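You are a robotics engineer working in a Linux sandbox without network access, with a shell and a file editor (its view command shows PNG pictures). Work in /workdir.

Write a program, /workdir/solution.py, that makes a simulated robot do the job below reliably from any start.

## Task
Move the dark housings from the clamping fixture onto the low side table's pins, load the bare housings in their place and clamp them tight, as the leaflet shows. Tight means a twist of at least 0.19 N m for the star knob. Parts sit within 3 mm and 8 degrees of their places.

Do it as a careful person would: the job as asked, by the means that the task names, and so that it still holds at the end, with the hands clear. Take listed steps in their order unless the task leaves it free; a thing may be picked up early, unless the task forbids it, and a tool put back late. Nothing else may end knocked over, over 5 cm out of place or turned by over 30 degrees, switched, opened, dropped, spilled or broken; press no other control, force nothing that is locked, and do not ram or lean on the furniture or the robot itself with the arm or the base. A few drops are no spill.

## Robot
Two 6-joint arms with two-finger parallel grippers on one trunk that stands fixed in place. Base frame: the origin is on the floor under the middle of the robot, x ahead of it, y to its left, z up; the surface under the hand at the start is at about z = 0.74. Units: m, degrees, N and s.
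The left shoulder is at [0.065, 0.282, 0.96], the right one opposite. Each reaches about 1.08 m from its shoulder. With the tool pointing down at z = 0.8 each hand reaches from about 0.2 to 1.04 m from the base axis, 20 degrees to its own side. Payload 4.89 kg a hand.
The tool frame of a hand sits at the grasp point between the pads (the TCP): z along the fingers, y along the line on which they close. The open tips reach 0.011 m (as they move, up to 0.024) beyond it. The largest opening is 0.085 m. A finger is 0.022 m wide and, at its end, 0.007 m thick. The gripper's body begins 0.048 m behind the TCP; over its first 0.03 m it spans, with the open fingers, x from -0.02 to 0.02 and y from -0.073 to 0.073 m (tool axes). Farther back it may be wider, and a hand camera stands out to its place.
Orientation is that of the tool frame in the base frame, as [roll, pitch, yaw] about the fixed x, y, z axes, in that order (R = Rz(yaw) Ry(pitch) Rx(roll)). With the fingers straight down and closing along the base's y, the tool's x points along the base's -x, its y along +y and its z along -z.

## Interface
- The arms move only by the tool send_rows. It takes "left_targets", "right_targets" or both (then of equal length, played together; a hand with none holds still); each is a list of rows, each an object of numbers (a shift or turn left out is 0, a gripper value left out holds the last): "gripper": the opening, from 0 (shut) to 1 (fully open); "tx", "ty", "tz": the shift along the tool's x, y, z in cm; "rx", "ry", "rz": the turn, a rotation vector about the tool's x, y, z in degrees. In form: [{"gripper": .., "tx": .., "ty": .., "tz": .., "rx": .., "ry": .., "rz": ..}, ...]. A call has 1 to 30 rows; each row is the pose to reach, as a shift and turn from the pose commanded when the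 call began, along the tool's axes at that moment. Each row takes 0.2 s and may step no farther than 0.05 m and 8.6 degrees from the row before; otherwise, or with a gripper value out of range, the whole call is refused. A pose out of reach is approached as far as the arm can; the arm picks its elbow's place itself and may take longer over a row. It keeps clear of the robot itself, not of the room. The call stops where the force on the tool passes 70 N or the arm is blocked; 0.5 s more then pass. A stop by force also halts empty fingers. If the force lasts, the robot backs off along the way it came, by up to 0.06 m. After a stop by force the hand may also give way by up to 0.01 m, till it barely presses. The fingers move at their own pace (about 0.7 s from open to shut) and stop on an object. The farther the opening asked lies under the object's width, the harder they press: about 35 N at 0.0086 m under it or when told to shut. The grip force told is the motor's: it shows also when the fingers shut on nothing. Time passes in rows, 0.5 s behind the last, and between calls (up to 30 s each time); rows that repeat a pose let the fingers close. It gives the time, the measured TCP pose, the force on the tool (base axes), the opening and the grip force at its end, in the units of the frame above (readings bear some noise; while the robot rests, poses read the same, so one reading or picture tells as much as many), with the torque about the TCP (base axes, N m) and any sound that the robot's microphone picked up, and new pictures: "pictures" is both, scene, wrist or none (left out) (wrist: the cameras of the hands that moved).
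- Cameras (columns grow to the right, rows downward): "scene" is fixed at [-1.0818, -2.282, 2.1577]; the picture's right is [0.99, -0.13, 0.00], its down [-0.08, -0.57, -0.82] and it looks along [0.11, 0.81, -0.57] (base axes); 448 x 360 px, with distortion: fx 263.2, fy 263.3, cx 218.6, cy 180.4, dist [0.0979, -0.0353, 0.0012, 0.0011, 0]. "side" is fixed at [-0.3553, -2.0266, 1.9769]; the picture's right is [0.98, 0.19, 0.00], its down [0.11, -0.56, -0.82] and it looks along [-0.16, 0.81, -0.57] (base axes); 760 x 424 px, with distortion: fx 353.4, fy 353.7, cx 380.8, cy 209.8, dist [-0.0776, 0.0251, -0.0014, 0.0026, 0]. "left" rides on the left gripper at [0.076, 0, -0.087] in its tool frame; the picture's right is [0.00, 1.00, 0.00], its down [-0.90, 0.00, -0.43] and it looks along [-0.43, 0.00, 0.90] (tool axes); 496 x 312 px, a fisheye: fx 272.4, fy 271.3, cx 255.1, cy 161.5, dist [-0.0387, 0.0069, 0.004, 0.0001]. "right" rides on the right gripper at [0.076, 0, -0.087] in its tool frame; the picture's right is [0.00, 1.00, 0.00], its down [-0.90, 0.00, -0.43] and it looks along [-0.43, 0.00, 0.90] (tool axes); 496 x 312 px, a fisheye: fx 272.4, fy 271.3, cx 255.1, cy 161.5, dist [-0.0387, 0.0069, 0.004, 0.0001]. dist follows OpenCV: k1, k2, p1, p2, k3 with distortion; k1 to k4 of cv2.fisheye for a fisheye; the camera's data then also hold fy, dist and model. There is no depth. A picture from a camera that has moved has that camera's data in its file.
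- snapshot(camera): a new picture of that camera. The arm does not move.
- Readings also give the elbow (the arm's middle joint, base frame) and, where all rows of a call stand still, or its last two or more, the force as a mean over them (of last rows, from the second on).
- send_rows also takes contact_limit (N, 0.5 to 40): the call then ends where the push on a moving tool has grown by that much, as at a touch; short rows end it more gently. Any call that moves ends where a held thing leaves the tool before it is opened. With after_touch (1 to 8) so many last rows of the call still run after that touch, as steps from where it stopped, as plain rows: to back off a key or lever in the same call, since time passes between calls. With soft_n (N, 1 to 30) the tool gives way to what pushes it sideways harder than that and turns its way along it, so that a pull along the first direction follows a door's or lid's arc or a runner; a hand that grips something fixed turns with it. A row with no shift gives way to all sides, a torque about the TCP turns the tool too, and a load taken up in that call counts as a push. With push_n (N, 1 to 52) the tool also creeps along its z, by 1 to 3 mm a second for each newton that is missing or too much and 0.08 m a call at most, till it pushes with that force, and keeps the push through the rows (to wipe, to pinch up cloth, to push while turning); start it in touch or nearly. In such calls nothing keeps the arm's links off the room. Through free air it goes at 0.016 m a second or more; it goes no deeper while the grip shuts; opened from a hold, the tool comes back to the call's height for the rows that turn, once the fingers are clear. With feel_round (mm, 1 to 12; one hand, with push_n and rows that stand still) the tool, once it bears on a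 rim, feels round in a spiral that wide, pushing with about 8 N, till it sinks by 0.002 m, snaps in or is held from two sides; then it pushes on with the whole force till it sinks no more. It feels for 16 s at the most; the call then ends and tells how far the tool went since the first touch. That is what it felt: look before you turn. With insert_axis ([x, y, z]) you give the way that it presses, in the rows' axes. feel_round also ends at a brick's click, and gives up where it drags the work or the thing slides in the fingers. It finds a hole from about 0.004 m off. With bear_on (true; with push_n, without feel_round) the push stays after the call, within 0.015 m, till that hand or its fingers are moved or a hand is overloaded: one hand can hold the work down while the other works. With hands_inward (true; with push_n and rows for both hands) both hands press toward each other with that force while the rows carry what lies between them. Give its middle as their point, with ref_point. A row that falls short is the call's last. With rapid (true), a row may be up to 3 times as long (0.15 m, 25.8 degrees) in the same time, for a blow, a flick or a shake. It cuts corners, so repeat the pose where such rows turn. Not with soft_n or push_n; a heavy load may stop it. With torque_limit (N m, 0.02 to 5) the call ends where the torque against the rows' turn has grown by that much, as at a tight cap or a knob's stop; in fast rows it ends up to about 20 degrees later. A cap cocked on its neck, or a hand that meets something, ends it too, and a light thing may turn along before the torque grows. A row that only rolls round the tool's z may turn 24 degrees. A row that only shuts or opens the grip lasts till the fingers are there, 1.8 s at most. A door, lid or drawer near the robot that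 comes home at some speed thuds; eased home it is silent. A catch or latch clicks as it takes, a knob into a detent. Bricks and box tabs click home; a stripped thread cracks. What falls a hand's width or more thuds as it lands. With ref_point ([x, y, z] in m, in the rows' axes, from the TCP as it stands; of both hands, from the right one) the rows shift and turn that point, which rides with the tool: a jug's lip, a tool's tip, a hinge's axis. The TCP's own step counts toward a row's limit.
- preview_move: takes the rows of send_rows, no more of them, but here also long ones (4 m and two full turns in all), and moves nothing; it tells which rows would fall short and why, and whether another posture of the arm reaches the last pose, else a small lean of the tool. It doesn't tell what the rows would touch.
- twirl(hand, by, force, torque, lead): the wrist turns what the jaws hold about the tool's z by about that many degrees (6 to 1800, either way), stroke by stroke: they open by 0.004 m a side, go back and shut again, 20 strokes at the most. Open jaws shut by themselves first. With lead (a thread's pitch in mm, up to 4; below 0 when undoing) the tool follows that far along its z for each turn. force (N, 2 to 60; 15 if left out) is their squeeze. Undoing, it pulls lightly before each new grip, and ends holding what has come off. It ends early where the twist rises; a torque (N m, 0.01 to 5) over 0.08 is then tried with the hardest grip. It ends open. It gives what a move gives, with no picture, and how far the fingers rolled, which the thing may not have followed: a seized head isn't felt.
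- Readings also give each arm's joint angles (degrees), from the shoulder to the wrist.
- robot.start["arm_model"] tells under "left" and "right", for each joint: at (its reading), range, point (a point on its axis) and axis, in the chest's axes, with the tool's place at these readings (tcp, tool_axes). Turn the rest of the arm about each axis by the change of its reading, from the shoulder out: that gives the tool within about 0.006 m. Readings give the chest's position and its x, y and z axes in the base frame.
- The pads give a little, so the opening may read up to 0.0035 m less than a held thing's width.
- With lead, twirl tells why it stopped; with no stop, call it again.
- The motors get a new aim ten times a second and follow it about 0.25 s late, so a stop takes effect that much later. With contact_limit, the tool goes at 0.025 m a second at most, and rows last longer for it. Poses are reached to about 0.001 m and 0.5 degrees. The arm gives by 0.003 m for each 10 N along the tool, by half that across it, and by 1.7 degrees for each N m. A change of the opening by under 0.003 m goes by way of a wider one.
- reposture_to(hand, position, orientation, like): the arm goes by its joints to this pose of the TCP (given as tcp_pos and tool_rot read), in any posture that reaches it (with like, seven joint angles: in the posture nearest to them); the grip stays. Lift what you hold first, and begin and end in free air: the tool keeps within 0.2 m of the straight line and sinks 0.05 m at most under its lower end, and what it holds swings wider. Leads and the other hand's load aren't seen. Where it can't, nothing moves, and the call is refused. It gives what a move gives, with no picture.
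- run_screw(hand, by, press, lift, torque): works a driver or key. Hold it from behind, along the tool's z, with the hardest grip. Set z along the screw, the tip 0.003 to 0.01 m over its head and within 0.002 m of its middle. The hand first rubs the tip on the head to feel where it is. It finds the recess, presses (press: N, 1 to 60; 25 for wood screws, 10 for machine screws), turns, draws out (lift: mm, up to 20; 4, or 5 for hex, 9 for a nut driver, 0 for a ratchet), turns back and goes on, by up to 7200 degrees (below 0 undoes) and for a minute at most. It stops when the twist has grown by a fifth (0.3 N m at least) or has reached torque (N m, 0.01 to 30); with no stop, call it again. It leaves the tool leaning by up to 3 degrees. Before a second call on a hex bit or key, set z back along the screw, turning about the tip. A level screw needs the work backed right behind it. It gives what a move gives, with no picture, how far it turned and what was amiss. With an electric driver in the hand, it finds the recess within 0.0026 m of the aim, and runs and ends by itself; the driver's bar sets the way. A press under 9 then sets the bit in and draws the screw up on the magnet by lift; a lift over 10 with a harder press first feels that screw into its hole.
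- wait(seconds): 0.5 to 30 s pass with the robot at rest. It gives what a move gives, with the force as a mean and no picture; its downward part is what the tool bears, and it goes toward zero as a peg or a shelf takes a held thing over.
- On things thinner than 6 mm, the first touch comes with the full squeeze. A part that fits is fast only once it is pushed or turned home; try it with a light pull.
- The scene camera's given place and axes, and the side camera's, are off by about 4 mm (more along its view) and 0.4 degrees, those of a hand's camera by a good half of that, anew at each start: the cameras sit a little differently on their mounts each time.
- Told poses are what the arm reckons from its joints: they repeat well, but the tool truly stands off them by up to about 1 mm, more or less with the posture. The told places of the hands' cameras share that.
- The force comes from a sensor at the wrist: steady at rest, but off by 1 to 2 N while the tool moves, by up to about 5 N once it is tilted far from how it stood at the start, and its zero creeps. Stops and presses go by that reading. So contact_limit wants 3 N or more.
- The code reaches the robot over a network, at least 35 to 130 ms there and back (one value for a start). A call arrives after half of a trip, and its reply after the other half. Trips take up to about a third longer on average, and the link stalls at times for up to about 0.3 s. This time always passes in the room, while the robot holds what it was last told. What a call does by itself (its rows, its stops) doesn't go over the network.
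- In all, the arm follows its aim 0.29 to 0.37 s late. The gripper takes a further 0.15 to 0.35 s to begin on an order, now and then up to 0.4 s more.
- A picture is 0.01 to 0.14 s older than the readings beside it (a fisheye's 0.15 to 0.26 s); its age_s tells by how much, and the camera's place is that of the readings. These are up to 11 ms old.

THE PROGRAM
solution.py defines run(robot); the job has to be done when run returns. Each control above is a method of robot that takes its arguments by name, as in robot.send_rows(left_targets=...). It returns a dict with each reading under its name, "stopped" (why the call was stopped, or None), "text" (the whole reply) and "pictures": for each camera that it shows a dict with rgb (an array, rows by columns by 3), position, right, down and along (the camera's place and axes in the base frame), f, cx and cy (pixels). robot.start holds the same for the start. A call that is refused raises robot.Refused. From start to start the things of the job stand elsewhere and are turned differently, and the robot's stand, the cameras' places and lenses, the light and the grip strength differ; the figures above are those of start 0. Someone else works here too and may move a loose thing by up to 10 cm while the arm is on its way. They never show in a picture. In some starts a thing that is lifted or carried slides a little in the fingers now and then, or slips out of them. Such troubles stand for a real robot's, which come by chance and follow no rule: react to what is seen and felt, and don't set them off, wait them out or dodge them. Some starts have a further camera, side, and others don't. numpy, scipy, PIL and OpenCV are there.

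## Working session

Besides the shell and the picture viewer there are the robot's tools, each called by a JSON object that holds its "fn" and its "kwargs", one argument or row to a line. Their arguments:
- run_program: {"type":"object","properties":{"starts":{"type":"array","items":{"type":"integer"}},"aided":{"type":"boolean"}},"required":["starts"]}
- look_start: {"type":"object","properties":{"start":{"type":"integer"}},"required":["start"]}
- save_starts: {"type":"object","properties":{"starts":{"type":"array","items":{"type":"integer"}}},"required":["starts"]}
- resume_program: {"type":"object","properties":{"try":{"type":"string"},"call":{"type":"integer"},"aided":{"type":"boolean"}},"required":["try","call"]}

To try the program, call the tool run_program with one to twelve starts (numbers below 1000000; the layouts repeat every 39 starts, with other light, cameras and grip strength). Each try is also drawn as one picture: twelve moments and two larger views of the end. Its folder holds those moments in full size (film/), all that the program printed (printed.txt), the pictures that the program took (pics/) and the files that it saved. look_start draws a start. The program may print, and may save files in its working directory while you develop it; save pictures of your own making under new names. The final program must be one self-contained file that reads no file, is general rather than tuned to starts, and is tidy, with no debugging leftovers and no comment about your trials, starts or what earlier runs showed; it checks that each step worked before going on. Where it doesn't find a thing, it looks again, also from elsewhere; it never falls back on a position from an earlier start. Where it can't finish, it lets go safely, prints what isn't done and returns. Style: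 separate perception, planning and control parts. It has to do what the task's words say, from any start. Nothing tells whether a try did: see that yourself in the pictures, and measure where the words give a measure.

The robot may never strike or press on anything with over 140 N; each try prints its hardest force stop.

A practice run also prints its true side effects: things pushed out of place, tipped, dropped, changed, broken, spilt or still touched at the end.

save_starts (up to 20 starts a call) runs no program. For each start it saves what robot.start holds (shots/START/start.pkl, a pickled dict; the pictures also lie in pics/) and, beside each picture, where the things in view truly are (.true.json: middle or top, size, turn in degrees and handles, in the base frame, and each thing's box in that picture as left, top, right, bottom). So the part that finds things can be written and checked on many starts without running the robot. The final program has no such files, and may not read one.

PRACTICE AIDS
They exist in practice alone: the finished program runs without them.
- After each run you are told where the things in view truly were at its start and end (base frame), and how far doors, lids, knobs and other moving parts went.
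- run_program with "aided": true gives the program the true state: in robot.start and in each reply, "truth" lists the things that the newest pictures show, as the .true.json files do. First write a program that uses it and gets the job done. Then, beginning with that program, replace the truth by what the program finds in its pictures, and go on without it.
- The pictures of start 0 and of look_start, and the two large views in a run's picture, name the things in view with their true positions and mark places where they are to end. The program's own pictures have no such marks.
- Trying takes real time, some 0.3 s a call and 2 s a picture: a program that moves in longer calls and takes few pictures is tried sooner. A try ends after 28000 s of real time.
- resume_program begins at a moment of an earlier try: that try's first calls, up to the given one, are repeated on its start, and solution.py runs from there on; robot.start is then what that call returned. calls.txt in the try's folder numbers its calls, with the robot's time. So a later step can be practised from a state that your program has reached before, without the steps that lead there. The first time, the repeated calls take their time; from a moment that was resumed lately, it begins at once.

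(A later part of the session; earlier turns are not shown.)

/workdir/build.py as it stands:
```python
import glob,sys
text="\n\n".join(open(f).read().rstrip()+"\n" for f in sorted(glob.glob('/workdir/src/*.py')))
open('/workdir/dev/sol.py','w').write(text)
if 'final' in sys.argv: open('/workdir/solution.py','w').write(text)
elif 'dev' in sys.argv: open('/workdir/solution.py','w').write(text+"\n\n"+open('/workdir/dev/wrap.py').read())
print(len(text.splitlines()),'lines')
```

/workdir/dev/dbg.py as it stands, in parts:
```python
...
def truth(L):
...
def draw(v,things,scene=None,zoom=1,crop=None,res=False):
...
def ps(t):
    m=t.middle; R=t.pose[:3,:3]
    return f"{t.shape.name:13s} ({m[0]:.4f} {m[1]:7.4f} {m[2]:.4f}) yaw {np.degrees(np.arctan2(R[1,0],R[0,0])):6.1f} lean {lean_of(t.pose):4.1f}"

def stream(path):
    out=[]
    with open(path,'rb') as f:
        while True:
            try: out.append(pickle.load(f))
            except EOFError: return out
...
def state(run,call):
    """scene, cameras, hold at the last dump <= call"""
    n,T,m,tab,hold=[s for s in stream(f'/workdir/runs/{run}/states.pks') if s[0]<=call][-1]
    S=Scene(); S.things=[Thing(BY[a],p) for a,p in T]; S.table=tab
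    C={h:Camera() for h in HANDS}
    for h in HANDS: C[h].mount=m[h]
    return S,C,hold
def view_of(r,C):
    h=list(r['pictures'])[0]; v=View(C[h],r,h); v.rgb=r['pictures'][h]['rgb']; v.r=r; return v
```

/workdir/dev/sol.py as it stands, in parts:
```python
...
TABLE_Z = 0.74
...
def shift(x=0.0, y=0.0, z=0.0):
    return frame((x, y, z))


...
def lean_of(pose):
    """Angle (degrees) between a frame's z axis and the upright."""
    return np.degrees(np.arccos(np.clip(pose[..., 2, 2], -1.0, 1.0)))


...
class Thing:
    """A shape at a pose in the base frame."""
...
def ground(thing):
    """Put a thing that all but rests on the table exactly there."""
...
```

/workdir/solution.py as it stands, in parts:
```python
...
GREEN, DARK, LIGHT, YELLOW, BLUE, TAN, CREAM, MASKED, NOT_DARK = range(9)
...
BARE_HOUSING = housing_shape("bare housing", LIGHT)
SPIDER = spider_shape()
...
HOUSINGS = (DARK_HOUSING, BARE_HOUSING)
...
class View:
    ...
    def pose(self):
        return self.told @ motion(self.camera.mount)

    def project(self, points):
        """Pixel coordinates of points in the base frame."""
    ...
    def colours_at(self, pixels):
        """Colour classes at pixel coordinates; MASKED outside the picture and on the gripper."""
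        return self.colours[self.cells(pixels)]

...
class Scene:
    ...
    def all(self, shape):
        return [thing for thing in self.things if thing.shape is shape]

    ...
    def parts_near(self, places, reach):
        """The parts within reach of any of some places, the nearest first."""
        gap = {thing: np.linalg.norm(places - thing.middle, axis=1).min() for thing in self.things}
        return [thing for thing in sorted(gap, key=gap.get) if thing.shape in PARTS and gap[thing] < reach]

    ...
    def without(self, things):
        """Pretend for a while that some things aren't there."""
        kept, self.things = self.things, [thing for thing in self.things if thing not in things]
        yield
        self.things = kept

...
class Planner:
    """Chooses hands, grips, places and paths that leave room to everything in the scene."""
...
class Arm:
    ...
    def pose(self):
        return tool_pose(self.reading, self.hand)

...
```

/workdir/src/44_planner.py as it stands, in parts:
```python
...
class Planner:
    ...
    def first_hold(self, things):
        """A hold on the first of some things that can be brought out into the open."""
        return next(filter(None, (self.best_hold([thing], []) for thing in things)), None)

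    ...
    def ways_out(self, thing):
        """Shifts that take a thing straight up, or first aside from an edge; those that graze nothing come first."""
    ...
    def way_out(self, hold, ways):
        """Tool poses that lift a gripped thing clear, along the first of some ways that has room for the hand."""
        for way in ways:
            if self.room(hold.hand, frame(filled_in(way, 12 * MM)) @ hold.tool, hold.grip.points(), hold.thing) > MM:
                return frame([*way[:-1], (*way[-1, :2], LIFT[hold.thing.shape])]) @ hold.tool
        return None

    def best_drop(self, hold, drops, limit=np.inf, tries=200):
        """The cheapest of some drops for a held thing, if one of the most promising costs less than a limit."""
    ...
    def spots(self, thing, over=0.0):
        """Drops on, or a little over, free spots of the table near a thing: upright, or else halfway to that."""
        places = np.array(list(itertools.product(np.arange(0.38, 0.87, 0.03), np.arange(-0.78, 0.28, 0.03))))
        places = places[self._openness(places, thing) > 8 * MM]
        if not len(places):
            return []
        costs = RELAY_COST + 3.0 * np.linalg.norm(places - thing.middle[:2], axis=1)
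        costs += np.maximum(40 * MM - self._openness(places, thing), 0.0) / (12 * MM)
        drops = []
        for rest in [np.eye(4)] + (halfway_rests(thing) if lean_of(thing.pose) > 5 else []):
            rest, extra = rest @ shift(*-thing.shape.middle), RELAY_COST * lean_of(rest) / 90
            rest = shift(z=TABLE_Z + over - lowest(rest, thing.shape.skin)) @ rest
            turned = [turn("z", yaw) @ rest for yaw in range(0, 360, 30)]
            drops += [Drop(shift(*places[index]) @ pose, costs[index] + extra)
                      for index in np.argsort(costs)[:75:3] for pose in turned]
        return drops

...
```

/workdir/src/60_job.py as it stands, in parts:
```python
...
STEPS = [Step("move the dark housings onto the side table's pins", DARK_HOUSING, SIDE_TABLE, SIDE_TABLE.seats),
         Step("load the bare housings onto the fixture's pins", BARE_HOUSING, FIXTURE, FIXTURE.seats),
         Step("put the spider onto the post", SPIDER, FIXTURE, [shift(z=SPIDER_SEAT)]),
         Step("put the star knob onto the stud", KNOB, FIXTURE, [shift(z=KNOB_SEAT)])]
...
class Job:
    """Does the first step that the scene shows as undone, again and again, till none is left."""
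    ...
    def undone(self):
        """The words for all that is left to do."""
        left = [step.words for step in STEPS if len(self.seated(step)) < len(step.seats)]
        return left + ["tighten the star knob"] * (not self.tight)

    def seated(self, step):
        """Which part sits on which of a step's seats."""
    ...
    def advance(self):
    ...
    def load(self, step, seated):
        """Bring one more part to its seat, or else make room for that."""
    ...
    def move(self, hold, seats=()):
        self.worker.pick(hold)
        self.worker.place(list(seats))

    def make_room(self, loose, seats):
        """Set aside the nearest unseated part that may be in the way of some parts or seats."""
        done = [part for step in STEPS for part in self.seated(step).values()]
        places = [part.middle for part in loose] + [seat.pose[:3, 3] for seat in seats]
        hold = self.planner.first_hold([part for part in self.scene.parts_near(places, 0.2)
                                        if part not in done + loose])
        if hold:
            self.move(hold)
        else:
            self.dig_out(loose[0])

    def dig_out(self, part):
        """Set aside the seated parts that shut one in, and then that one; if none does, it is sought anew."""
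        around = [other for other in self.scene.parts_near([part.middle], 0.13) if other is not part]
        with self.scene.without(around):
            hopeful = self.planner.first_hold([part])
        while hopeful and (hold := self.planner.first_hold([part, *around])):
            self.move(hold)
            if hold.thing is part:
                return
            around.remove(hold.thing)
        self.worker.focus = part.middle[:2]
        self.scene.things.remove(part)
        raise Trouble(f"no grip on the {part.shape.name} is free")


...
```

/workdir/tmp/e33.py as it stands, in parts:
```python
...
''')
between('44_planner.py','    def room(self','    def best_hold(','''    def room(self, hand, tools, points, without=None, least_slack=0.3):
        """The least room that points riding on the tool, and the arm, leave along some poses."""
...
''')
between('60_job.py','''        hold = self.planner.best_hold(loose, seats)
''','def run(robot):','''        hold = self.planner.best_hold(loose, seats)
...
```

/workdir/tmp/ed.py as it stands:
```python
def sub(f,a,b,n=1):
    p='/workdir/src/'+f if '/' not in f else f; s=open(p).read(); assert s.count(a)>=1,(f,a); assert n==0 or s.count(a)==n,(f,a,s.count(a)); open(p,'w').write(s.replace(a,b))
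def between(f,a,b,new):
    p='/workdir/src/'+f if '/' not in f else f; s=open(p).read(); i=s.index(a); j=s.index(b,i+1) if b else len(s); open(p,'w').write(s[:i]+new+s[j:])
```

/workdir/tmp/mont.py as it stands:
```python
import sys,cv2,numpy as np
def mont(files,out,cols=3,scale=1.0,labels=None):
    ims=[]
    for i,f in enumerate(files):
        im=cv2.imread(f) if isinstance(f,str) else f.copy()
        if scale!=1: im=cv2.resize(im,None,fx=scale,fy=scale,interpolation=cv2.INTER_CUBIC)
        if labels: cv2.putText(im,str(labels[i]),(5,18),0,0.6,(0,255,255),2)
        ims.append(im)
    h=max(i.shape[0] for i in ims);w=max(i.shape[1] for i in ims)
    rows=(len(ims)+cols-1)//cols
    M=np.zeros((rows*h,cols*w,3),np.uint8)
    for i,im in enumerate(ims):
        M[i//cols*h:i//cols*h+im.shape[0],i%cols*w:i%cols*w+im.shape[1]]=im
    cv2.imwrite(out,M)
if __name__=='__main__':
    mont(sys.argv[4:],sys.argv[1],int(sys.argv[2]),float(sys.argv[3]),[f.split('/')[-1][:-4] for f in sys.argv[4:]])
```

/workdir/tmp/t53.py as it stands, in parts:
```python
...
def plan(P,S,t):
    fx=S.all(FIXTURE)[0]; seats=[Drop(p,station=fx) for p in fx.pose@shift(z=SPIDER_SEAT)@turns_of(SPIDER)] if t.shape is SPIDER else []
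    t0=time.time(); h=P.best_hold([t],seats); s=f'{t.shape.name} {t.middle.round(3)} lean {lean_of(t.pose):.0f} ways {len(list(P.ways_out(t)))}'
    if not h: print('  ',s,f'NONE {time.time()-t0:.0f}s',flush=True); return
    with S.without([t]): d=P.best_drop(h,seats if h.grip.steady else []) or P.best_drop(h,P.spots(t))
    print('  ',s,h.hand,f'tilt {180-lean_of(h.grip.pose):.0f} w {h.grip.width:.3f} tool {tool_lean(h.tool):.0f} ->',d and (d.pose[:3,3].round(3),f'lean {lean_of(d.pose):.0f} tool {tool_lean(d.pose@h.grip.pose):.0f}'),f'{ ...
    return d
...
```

{"fn": "run_program", "kwargs": {
  "starts": [9101,9104,9107,7105,7106,8108],
  "aided": true
}}

```text
start 9101: the program ran to its end; ended at 949 s after 357 calls; force stops 0; side effects: none; picture: runs/033_start9101/film.png
truly, at the start (base frame, m): small bare housing middle [0.87, 0.253, 0.782], turned 179.0 degrees; small dark housing middle [0.549, -0.36, 0.782], turned -117.0 degrees; small bare housing middle [0.596, 0.146, 0.782], turned 170.0 degrees; small dark housing middle [0.863, -0.166, 0.782], turned -77.0 degrees; small bare housing middle [0.748, 0.089, 0.782], turned 101.0 degrees; small dark housing middle [0.546, -0.09, 0.788], turned -93.0 degrees; small bare housing middle [0.527, 0.023, 0.782], turned -21.0 degrees; small dark housing middle [0.542, -0.253, 0.79], turned 5.0 degrees; clamp spider middle [0.683, 0.316, 0.75], turned -56.0 degrees; star knob middle [0.622, -0.6, 0.75], turned 162.0 degrees
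truly, at the end (base frame, m): small bare housing middle [0.625, -0.098, 0.808], turned 90.0 degrees; small dark housing middle [0.647, -0.493, 0.851], turned -90.0 degrees; small bare housing middle [0.625, -0.202, 0.808], turned -90.0 degrees; small dark housing middle [0.743, -0.493, 0.851], turned -90.0 degrees; small bare housing middle [0.725, -0.098, 0.808], turned 90.0 degrees; small dark housing middle [0.743, -0.375, 0.851], turned -90.0 degrees; small bare housing middle [0.725, -0.202, 0.808], turned -90.0 degrees; small dark housing middle [0.647, -0.375, 0.851], turned -90.0 degrees; clamp spider middle [0.675, -0.15, 0.86], turned -90.0 degrees; star knob middle [0.675, -0.15, 0.88], turned 159.0 degrees
Trouble: dropped.
Done: all parts are seated, and the star knob has borne a twist of 0.38 N m.
cpu 72s

start 9104: the program ran to its end; ended at 1137 s after 431 calls; force stops 0; side effects: none; picture: runs/033_start9104/film.png
truly, at the start (base frame, m): small bare housing middle [0.771, -0.062, 0.782], turned 12.0 degrees; small dark housing middle [0.777, -0.241, 0.782], turned 2.0 degrees; small bare housing middle [0.749, 0.181, 0.782], turned -165.0 degrees; small dark housing middle [0.782, -0.469, 0.782], turned -139.0 degrees; small bare housing middle [0.576, -0.077, 0.782], turned 175.0 degrees; small dark housing middle [0.482, -0.196, 0.782], turned 13.0 degrees; small bare housing middle [0.618, 0.033, 0.782], turned -173.0 degrees; small dark housing middle [0.761, -0.386, 0.788], turned -3.0 degrees; clamp spider middle [0.516, 0.178, 0.75], turned 142.0 degrees; star knob middle [0.674, -0.681, 0.75], turned 170.0 degrees
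truly, at the end (base frame, m): small bare housing middle [0.575, -0.302, 0.808], turned -90.0 degrees; small dark housing middle [0.597, -0.593, 0.851], turned -90.0 degrees; small bare housing middle [0.675, -0.301, 0.808], turned -90.0 degrees; small dark housing middle [0.693, -0.475, 0.851], turned -90.0 degrees; small bare housing middle [0.675, -0.198, 0.808], turned 90.0 degrees; small dark housing middle [0.597, -0.474, 0.851], turned -90.0 degrees; small bare housing middle [0.575, -0.198, 0.808], turned 90.0 degrees; small dark housing middle [0.693, -0.593, 0.851], turned -90.0 degrees; clamp spider middle [0.626, -0.25, 0.86], turned 90.0 degrees; star knob middle [0.625, -0.25, 0.88], turned -110.0 degrees
Trouble: dropped.
Trouble: the bare housing isn't where it was expected.
Done: all parts are seated, and the star knob has borne a twist of 0.38 N m.
cpu 94s

start 9107: the program ran to its end; ended at 1001 s after 382 calls; force stops 0; side effects: none; picture: runs/033_start9107/film.png
truly, at the start (base frame, m): small bare housing middle [0.484, 0.04, 0.782], turned 61.0 degrees; small dark housing middle [0.728, -0.193, 0.782], turned 130.0 degrees; small bare housing middle [0.801, 0.148, 0.782], turned 161.0 degrees; small dark housing middle [0.707, -0.05, 0.79], turned -178.0 degrees; small bare housing middle [0.408, -0.089, 0.782], turned -47.0 degrees; small dark housing middle [0.44, -0.188, 0.79], turned -179.0 degrees; small bare housing middle [0.671, 0.132, 0.782], turned 45.0 degrees; small dark housing middle [0.447, -0.355, 0.782], turned 107.0 degrees; clamp spider middle [0.67, 0.327, 0.75], turned 178.0 degrees; star knob middle [0.488, -0.671, 0.75], turned -45.0 degrees
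truly, at the end (base frame, m): small bare housing middle [0.525, -0.098, 0.808], turned 90.0 degrees; small dark housing middle [0.643, -0.375, 0.851], turned -90.0 degrees; small bare housing middle [0.525, -0.202, 0.808], turned -90.0 degrees; small dark housing middle [0.643, -0.493, 0.851], turned -90.0 degrees; small bare housing middle [0.625, -0.202, 0.808], turned -90.0 degrees; small dark housing middle [0.547, -0.375, 0.851], turned -90.0 degrees; small bare housing middle [0.625, -0.098, 0.808], turned 90.0 degrees; small dark housing middle [0.547, -0.493, 0.851], turned -90.0 degrees; clamp spider middle [0.575, -0.15, 0.86], turned -180.0 degrees; star knob middle [0.575, -0.15, 0.88], turned -40.0 degrees
Trouble: the dark housing isn't where it was expected.
Trouble: dropped.
Done: all parts are seated, and the star knob has borne a twist of 0.38 N m.
cpu 88s

start 7105: the program ran to its end; ended at 1094 s after 427 calls; force stops 0; side effects: none; picture: runs/033_start7105/film.png
truly, at the start (base frame, m): small bare housing middle [0.708, 0.005, 0.782], turned 90.0 degrees; small dark housing middle [0.625, -0.048, 0.808], turned 90.0 degrees; small bare housing middle [0.775, 0.139, 0.782], turned -151.0 degrees; small dark housing middle [0.446, -0.287, 0.782], turned -15.0 degrees; small bare housing middle [0.615, 0.089, 0.782], turned 176.0 degrees; small dark housing middle [0.525, -0.048, 0.808], turned 90.0 degrees; small bare housing middle [0.423, -0.124, 0.782], turned 80.0 degrees; small dark housing middle [0.525, -0.152, 0.808], turned -90.0 degrees; clamp spider middle [0.619, 0.343, 0.75], turned 130.0 degrees; star knob middle [0.752, -0.195, 0.75], turned -48.0 degrees
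truly, at the end (base frame, m): small bare housing middle [0.625, -0.048, 0.808], turned 90.0 degrees; small dark housing middle [0.547, -0.325, 0.851], turned -90.0 degrees; small bare housing middle [0.525, -0.152, 0.808], turned -90.0 degrees; small dark housing middle [0.547, -0.443, 0.851], turned -90.0 degrees; small bare housing middle [0.525, -0.048, 0.808], turned 90.0 degrees; small dark housing middle [0.643, -0.443, 0.851], turned -90.0 degrees; small bare housing middle [0.381, 0.089, 0.782], turned -90.0 degrees; small dark housing middle [0.643, -0.325, 0.851], turned -90.0 degrees; clamp spider middle [0.666, -0.09, 0.804], turned -124.0 degrees; star knob middle [0.591, 0.148, 0.75], turned -30.0 degrees
Trouble: dropped.
Trouble: the spider isn't where it was expected.
Trouble: no grip on the bare housing is free.
Trouble: no grip on the bare housing is free.
Trouble: no grip on the bare housing is free.
Trouble: no grip on the bare housing is free.
Trouble: no grip on the bare housing is free.
Trouble: no grip on the bare housing is free.
Trouble: no grip on the bare housing is free.
Trouble: no grip on the bare housing is free.
Not done: load the bare housings onto the fixture's pins; put the spider onto the post; put the star knob onto the stud; tighten the star knob.
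cpu 116s

start 7106: the program ran to its end; ended at 1165 s after 421 calls; force stops 0; side effects: none; picture: runs/033_start7106/film.png
truly, at the start (base frame, m): small bare housing middle [0.421, -0.013, 0.782], turned 89.0 degrees; small dark housing middle [0.465, -0.098, 0.766], turned 108.0 degrees; small bare housing middle [0.767, -0.126, 0.782], turned 175.0 degrees; small dark housing middle [0.774, -0.229, 0.782], turned -95.0 degrees; small bare housing middle [0.835, 0.155, 0.782], turned -86.0 degrees; small dark housing middle [0.74, 0.109, 0.782], turned -81.0 degrees; small bare housing middle [0.554, 0.126, 0.782], turned -4.0 degrees; small dark housing middle [0.478, -0.229, 0.782], turned -19.0 degrees; clamp spider middle [0.592, 0.308, 0.75], turned 10.0 degrees; star knob middle [0.775, -0.626, 0.75], turned 34.0 degrees
truly, at the end (base frame, m): small bare housing middle [0.575, -0.098, 0.808], turned 90.0 degrees; small dark housing middle [0.597, -0.375, 0.851], turned -90.0 degrees; small bare housing middle [0.575, -0.202, 0.808], turned -90.0 degrees; small dark housing middle [0.693, -0.375, 0.851], turned -90.0 degrees; small bare housing middle [0.675, -0.098, 0.808], turned 90.0 degrees; small dark housing middle [0.693, -0.493, 0.851], turned -90.0 degrees; small bare housing middle [0.675, -0.202, 0.808], turned -90.0 degrees; small dark housing middle [0.597, -0.493, 0.851], turned -90.0 degrees; clamp spider middle [0.625, -0.15, 0.86], turned 0.0 degrees; star knob middle [0.625, -0.15, 0.88], turned 90.0 degrees
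Trouble: the dark housing isn't where it was expected.
Trouble: dropped.
Trouble: the spider isn't where it was expected.
Done: all parts are seated, and the star knob has borne a twist of 0.38 N m.
cpu 79s

start 8108: the program ran to its end; ended at 969 s after 374 calls; force stops 0; side effects: none; picture: runs/033_start8108/film.png
truly, at the start (base frame, m): small bare housing middle [0.684, -0.092, 0.782], turned -47.0 degrees; small dark housing middle [0.462, -0.427, 0.782], turned -138.0 degrees; small bare housing middle [0.495, 0.062, 0.782], turned -13.0 degrees; small dark housing middle [0.427, -0.288, 0.782], turned 100.0 degrees; small bare housing middle [0.542, -0.067, 0.782], turned 4.0 degrees; small dark housing middle [0.435, -0.172, 0.782], turned 132.0 degrees; small bare housing middle [0.513, 0.198, 0.782], turned -65.0 degrees; small dark housing middle [0.7, -0.309, 0.79], turned 28.0 degrees; clamp spider middle [0.76, 0.225, 0.75], turned -51.0 degrees; star knob middle [0.667, -0.743, 0.75], turned -77.0 degrees; leaflet middle [0.887, -0.243, 0.873], turned -88.0 degrees
truly, at the end (base frame, m): small bare housing middle [0.625, -0.302, 0.808], turned -90.0 degrees; small dark housing middle [0.643, -0.593, 0.851], turned -90.0 degrees; small bare housing middle [0.525, -0.198, 0.808], turned 90.0 degrees; small dark housing middle [0.547, -0.593, 0.851], turned -90.0 degrees; small bare housing middle [0.525, -0.302, 0.808], turned -90.0 degrees; small dark housing middle [0.643, -0.475, 0.851], turned -90.0 degrees; small bare housing middle [0.625, -0.198, 0.808], turned 90.0 degrees; small dark housing middle [0.547, -0.475, 0.851], turned -90.0 degrees; clamp spider middle [0.575, -0.25, 0.86], turned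 -90.0 degrees; star knob middle [0.575, -0.25, 0.88], turned -40.0 degrees
Trouble: dropped.
Done: all parts are seated, and the star knob has borne a twist of 0.38 N m.
cpu 72s
```

```bash
cd /workdir; cp final_v3.py solution.py; sed -n '/DROPPED/,$p' runs/033_start7105/dev.txt | grep -v "  grip\|  stop\|seated;\| SEAT\|confirm" | head -30 | cut -c1-150; cat > tmp/t64.py <<'EOF'
import sys,pickle,time; sys.path+=['/workdir/dev','/workdir/tmp']
from dbg import *
from t53 import plan
run='033_start7105'; A=stream(f'/workdir/runs/{run}/log.pks'); S,C,hold=state(run,9999); P=Planner(S,A[0])
L=[r for r in A if r['pictures']]; V=[view_of(r,C) for r in L[-45:]]; c=np.array((.666,-.09,.804))
V=sorted([v for v in V if v.colours_at(v.project(c))!=MASKED],key=lambda v:np.linalg.norm(v.pose[:3,3]-c))[:4]
mont([draw(v,S.all(SPIDER),S.things,2,(c,160)).copy() for v in V],'/workdir/tmp/m.png',4)
print([x for x in truth(L[-12:]) if 'spider' in x['name']])
for t in S.things: t.seated=t.shape in HOUSINGS and t.pose[2,3]>.755; print(ps(t))
sp=S.all(SPIDER)[0]; plan(P,S,sp)
for o in S.parts_near([sp.middle],.16)[1:]: plan(P,S,o)
with S.without(S.all(BARE_HOUSING)): plan(P,S,sp)
EOF
python3 tmp/t64.py
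```

```text
[262 620s] DROPPED spider from [ 0.624 -0.141  0.926]
[262 620s] !! place dropped
[262 620s] RECOVER
[273 650s] LOOKED [ 0.62 -0.14] missing []
[273 650s] PICK right star knob (0.7519 -0.1942 0.7500) yaw -17.7 lean 0.0 yaw30.0 tilt0.0 at[-0. -0. 26.] sp22
[287 683s]  RELAY [0.59 0.15 0.74] lean 0
[293 694s] PICK right bare housing (0.6251 -0.1511 0.8094) yaw -89.9 lean 0.1 yaw180.0 tilt0.0 at[-2. -0. 85.] sp22
[308 738s]  RELAY [0.3801 0.09   0.74  ] lean 0
[317 756s] PICK right spider (0.6241 -0.1008 0.7932) yaw 89.7 lean 28.9 yaw45.0 tilt0.0 at[-35. -35.  23.] sp22
[320 763s] RECOVER
[332 796s] LOOKED [ 0.62 -0.1 ] missing ['spider']
[355 852s] SURVEY missing []
[355 852s] !! advance no grip on the bare housing is free
[355 852s] RECOVER
[366 891s] LOOKED [0.38 0.09] missing []
[366 891s] !! advance no grip on the bare housing is free
[366 891s] RECOVER
[376 925s] LOOKED [0.38 0.09] missing []
[376 925s] !! advance no grip on the bare housing is free
[376 925s] RECOVER
[386 957s] LOOKED [0.38 0.09] missing []
[386 957s] !! advance no grip on the bare housing is free
[386 957s] RECOVER
[396 989s] LOOKED [0.38 0.09] missing []
[396 989s] !! advance no grip on the bare housing is free
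[396 989s] RECOVER
[406 1020s] LOOKED [0.38 0.09] missing []
[406 1020s] !! advance no grip on the bare housing is free
[406 1020s] RECOVER
[416 1053s] LOOKED [0.38 0.09] missing []
[{'name': 'clamp spider', 'centre': [0.666, -0.09, 0.804], 'size': [0.12, 0.12, 0.02], 'yaw': -124.0, 'tilt': 105, 'foot_top_z': [0.736, 0.873]}]
side table    (0.5946 -0.3840 0.7820) yaw   -0.1 lean  0.0
leaflet       (0.9080 -0.2221 0.8720) yaw    2.5 lean  0.0
fixture       (0.5768 -0.0991 0.8120) yaw   -0.2 lean  0.0
dark housing  (0.6428 -0.3237 0.8512) yaw  -89.9 lean  0.4
dark housing  (0.5465 -0.4419 0.8513) yaw  -89.6 lean  0.5
dark housing  (0.6431 -0.4423 0.8520) yaw  -90.0 lean  0.6
dark housing  (0.5468 -0.3238 0.8521) yaw  -90.0 lean  0.5
bare housing  (0.6249 -0.0466 0.8093) yaw   89.7 lean  0.3
bare housing  (0.5245 -0.0468 0.8089) yaw   89.9 lean  0.2
bare housing  (0.5268 -0.1507 0.8089) yaw  -90.1 lean  0.6
star knob     (0.5903  0.1491 0.7500) yaw   -0.4 lean  0.0
spider        (0.6654 -0.0894 0.8049) yaw   -7.7 lean 105.5
bare housing  (0.3819  0.0881 0.7820) yaw  -89.8 lean  0.0
   spider [ 0.665 -0.089  0.805] lean 105 ways 2 NONE 1s
   bare housing [ 0.625 -0.047  0.809] lean 0 ways 1 right tilt 0 w 0.050 tool 0 -> (array([0.47, 0.24, 0.74]), 'lean 0 tool 0') 9s
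   bare housing [ 0.525 -0.047  0.809] lean 0 ways 2 right tilt 0 w 0.050 tool 0 -> (array([0.47, 0.24, 0.74]), 'lean 0 tool 0') 9s
   bare housing [ 0.527 -0.151  0.809] lean 1 ways 1 right tilt 0 w 0.050 tool 1 -> (array([0.47, 0.24, 0.74]), 'lean 0 tool 0') 9s
   spider [ 0.665 -0.089  0.805] lean 105 ways 3 right tilt 70 w 0.020 tool 50 -> (array([0.411, 0.179, 0.751]), 'lean 8 tool 62') 1s
```

View /workdir/tmp/m.png

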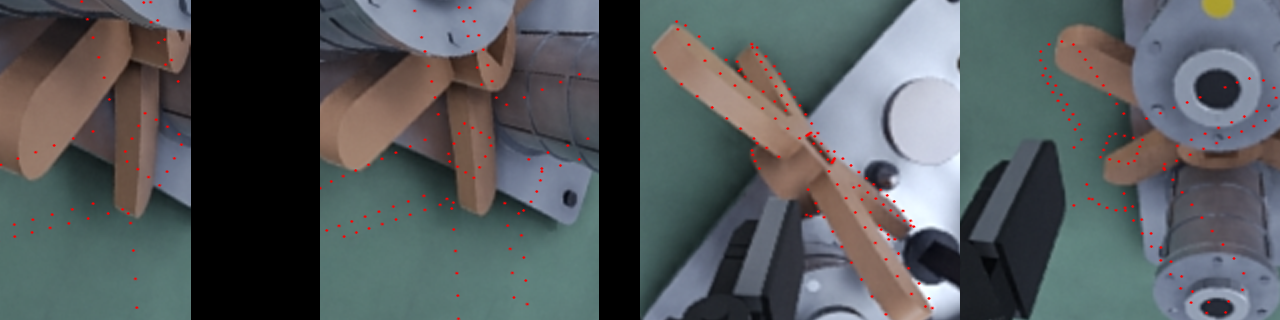

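```bash
cd /workdir; python3 - <<'EOF'
import sys; sys.path+=['/workdir/tmp']
from ed import *
sub('60_job.py','''        hold = self.planner.first_hold([part for part in self.scene.parts_near(places, 0.2)
                                        if part not in done + loose])
        if hold:
            self.move(hold)
        else:
            self.dig_out(loose[0])
''','''        near = [part for part in self.scene.parts_near(places, 0.2) if part not in done + loose]
        hold = self.planner.first_hold(near)
        if hold:
            self.move(hold)
        else:
            self.dig_out(min(loose + near, key=self.planner.in_the_open))
''')
EOF
python3 build.py; cat > tmp/t65.py <<'EOF'
import sys,pickle,time; sys.path+=['/workdir/dev','/workdir/tmp']
from dbg import *
poses=pickle.load(open('/workdir/tmp/poses.pkl','rb'))
class W:
    def __init__(s,S,P): s.S=S; s.P=P
    def pick(s,h):
        assert s.P.way_out(h,s.P.ways_out(h.thing)) is not None
        s.S.things.remove(h.thing); s.h=h
    def place(s,seats):
        h=s.h; d=s.P.best_drop(h,seats if h.grip.steady else []) or s.P.best_drop(h,s.P.spots(h.thing))
        print('    ',ps(h.thing)[:38],'->','SEAT' if d.station else f'{d.pose[:2,3].round(2)} lean {lean_of(d.pose):.0f}',flush=True)
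        h.thing.pose=d.pose if d.station or lean_of(d.pose)>60 else shift(*d.pose[:2,3],TABLE_Z); h.thing.seated=bool(d.station); s.S.things.append(h.thing)
    def look_around(s,p): pass
for a in sys.argv[1:]:
    run,n=a.split(':'); n=int(n); S,C,hold=state(run,n); P=Planner(S,stream(f'/workdir/runs/{run}/log.pks')[0]); print(run); t0=time.time()
    if (run,n) in poses: t=Thing(BARE_HOUSING,poses[run,n]); ground(t); S.things.append(t)
    J=Job.__new__(Job); J.scene,J.planner,J.worker,J.tight,J.idle=S,P,W(S,P),False,0
    for st in STEPS:
        for p in J.seated(st).values(): p.seated=True
    for i in range(12):
        if len(J.undone())==1: print('  DONE',i); break
        try: J.advance()
        except Trouble as e: print('  trouble',e); break
    print(f'  {time.time()-t0:.0f}s',flush=True)
EOF
timeout 570 python3 tmp/t65.py 033_start7105:9999 032_start9101:268 031_start7001:9999 > tmp/a.txt 2>&1 & timeout 570 python3 tmp/t65.py 031_start7006:9999 023_start2039:296 031_start8002:308 > tmp/b.txt 2>&1; wait; cat tmp/a.txt tmp/b.txt
```

```text
2017 lines
033_start7105
  trouble no grip on the spider is free
  3s
032_start9101
     dark housing  (0.4699 -0.3897 0.7820)  -> SEAT
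     dark housing  (0.4408 -0.2396 0.7820)  -> SEAT
     dark housing  (0.7420 -0.4930 0.8529)  -> [ 0.47 -0.48] lean 0
     dark housing  (0.6811 -0.4857 0.8307)  -> [ 0.47 -0.33] lean 0
     dark housing  (0.4700 -0.3301 0.7820)  -> SEAT
     dark housing  (0.4701 -0.4801 0.7820)  -> SEAT
     bare housing  (0.7475  0.0900 0.7820)  -> SEAT
     bare housing  (0.5262  0.0226 0.7820)  -> SEAT
     bare housing  (0.5948  0.1467 0.7820)  -> SEAT
     bare housing  (0.8700  0.2542 0.7820)  -> SEAT
     spider        (0.6832  0.3166 0.7500)  -> SEAT
     star knob     (0.5298 -0.6597 0.7500)  -> SEAT
  DONE 11
  22s
031_start7001
     bare housing  (0.6257 -0.2009 0.8080)  -> [0.65 0.09] lean 0
     spider        (0.6512 -0.2708 0.7803)  -> [ 0.83 -0.57] lean 180
     bare housing  (0.6501  0.0900 0.7820)  -> SEAT
     spider        (0.8300 -0.5700 0.7500)  -> [ 0.83 -0.57] lean 180
     spider        (0.8300 -0.5700 0.7500)  -> [ 0.83 -0.57] lean 180
     spider        (0.8300 -0.5700 0.7500)  -> [ 0.83 -0.57] lean 180
     spider        (0.8300 -0.5700 0.7500)  -> [ 0.83 -0.57] lean 180
     spider        (0.8300 -0.5700 0.7500)  -> [ 0.83 -0.57] lean 180
     spider        (0.8300 -0.5700 0.7500)  -> [ 0.83 -0.57] lean 180
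     spider        (0.8300 -0.5700 0.7500)  -> [ 0.83 -0.57] lean 180
     spider        (0.8300 -0.5700 0.7500)  -> [ 0.83 -0.57] lean 180
     spider        (0.8300 -0.5700 0.7500)  -> [ 0.83 -0.57] lean 180
     spider        (0.8300 -0.5700 0.7500)  -> [ 0.83 -0.57] lean 180
  23s
031_start7006
     bare housing  (0.6200  0.0904 0.7820)  -> SEAT
  trouble no bare housing is in sight
  2s
023_start2039
  trouble no grip on the bare housing is free
  4s
031_start8002
     bare housing  (0.7781 -0.0767 0.7665)  -> [0.52 0.16] lean 91
     bare housing  (0.5600  0.1500 0.7665)  -> [0.56 0.15] lean 0
     bare housing  (0.5599  0.1499 0.7820)  -> SEAT
  trouble no grip on the bare housing is free
  6s
```

```bash
cd /workdir; python3 - <<'EOF'
import sys; sys.path+=['/workdir/tmp']
from ed import *
sub('60_job.py','parts_near([part.middle], 0.13)','parts_near([part.middle], 0.18)')
sub('44_planner.py','RELAY_COST * lean_of(rest) / 90','RELAY_COST * (lean_of(rest) / 90) ** 2')
EOF
python3 build.py; timeout 570 python3 tmp/t65.py 033_start7105:9999 031_start7001:9999 031_start7004:9999 > tmp/a.txt 2>&1 & timeout 570 python3 tmp/t65.py 023_start2039:296 031_start7007:9999 031_start7003:9999 > tmp/b.txt 2>&1; wait; cat tmp/a.txt tmp/b.txt
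```

```text
2017 lines
033_start7105
     bare housing  (0.6249 -0.0466 0.8093)  -> [0.47 0.24] lean 0
     bare housing  (0.5245 -0.0468 0.8089)  -> [ 0.38 -0.09] lean 0
     spider        (0.6654 -0.0894 0.8049)  -> [ 0.83 -0.57] lean 30
     bare housing  (0.3799 -0.0901 0.7820)  -> SEAT
     bare housing  (0.3819  0.0881 0.7820)  -> SEAT
     bare housing  (0.4699  0.2399 0.7820)  -> SEAT
     spider        (0.8299 -0.5750 0.7500)  -> SEAT
     star knob     (0.5903  0.1491 0.7500)  -> SEAT
  DONE 6
  27s
031_start7001
     bare housing  (0.6257 -0.2009 0.8080)  -> [0.65 0.09] lean 0
     spider        (0.6512 -0.2708 0.7803)  -> [ 0.83 -0.57] lean 180
     bare housing  (0.6501  0.0900 0.7820)  -> SEAT
     spider        (0.8300 -0.5700 0.7500)  -> [0.48 0.12] lean 50
     spider        (0.4766  0.1160 0.7500)  -> SEAT
     star knob     (0.4885 -0.6688 0.7500)  -> SEAT
  DONE 5
  16s
031_start7004
     spider        (0.8375 -0.2391 0.7518)  -> [ 0.74 -0.03] lean 180
     spider        (0.7400 -0.0300 0.7500)  -> [0.51 0.03] lean 50
     spider        (0.5065  0.0260 0.7500)  -> SEAT
     star knob     (0.7566 -0.7617 0.7500)  -> SEAT
  DONE 4
  4s
023_start2039
  trouble no grip on the bare housing is free
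  5s
031_start7007
     spider        (0.8301 -0.2755 0.7511)  -> [ 0.74 -0.03] lean 180
     spider        (0.7400 -0.0300 0.7500)  -> [ 0.51 -0.  ] lean 50
     spider        (0.5065 -0.0040 0.7500)  -> SEAT
     star knob     (0.8585 -0.5120 0.7500)  -> SEAT
  DONE 4
  7s
031_start7003
  trouble no grip on the spider is free
  1s
```

```bash
cd /workdir; python3 build.py final; cp solution.py final_v4.py; cp -r src src_bak12; awk 'length>120{print FILENAME": "FNR}' solution.py; python3 -m pyflakes solution.py 2>&1 | head; python3 - <<'EOF'
import ast,re,builtins
s=open('/workdir/solution.py').read(); t=ast.parse(s)
defs=[n.name for n in ast.walk(t) if isinstance(n,(ast.FunctionDef,ast.ClassDef))]+[x.id for n in t.body if isinstance(n,ast.Assign) for tg in n.targets for x in ast.walk(tg) if isinstance(x,ast.Name)]
print('unused',[d for d in set(defs) if len(re.findall(r'\b'+d+r'\b',s))<2])
bound={n.id for n in ast.walk(t) if isinstance(n,ast.Name) and isinstance(n.ctx,ast.Store)}|{a.arg for a in ast.walk(t) if isinstance(a,ast.arg)}|set(defs)|set(dir(builtins))|{(a.asname or a.name).split('.')[0] for n in ast.walk(t) if isinstance(n,(ast.Import,ast.ImportFrom)) for a in n.names}|{n.name for n in ast.walk(t) if isinstance(n,ast.ExceptHandler)}
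print('undefined',{n.id for n in ast.walk(t) if isinstance(n,ast.Name)}-bound)
print(re.findall(r'open\(|truth|pickle|debug|start \d',s))
EOF
md5sum solution.py
```

```text
2017 lines
python3.13: No module named pyflakes
unused []
undefined set()
['open(', 'open(']
55512ff08f7f6a141927248dfc0994d3  solution.py
```

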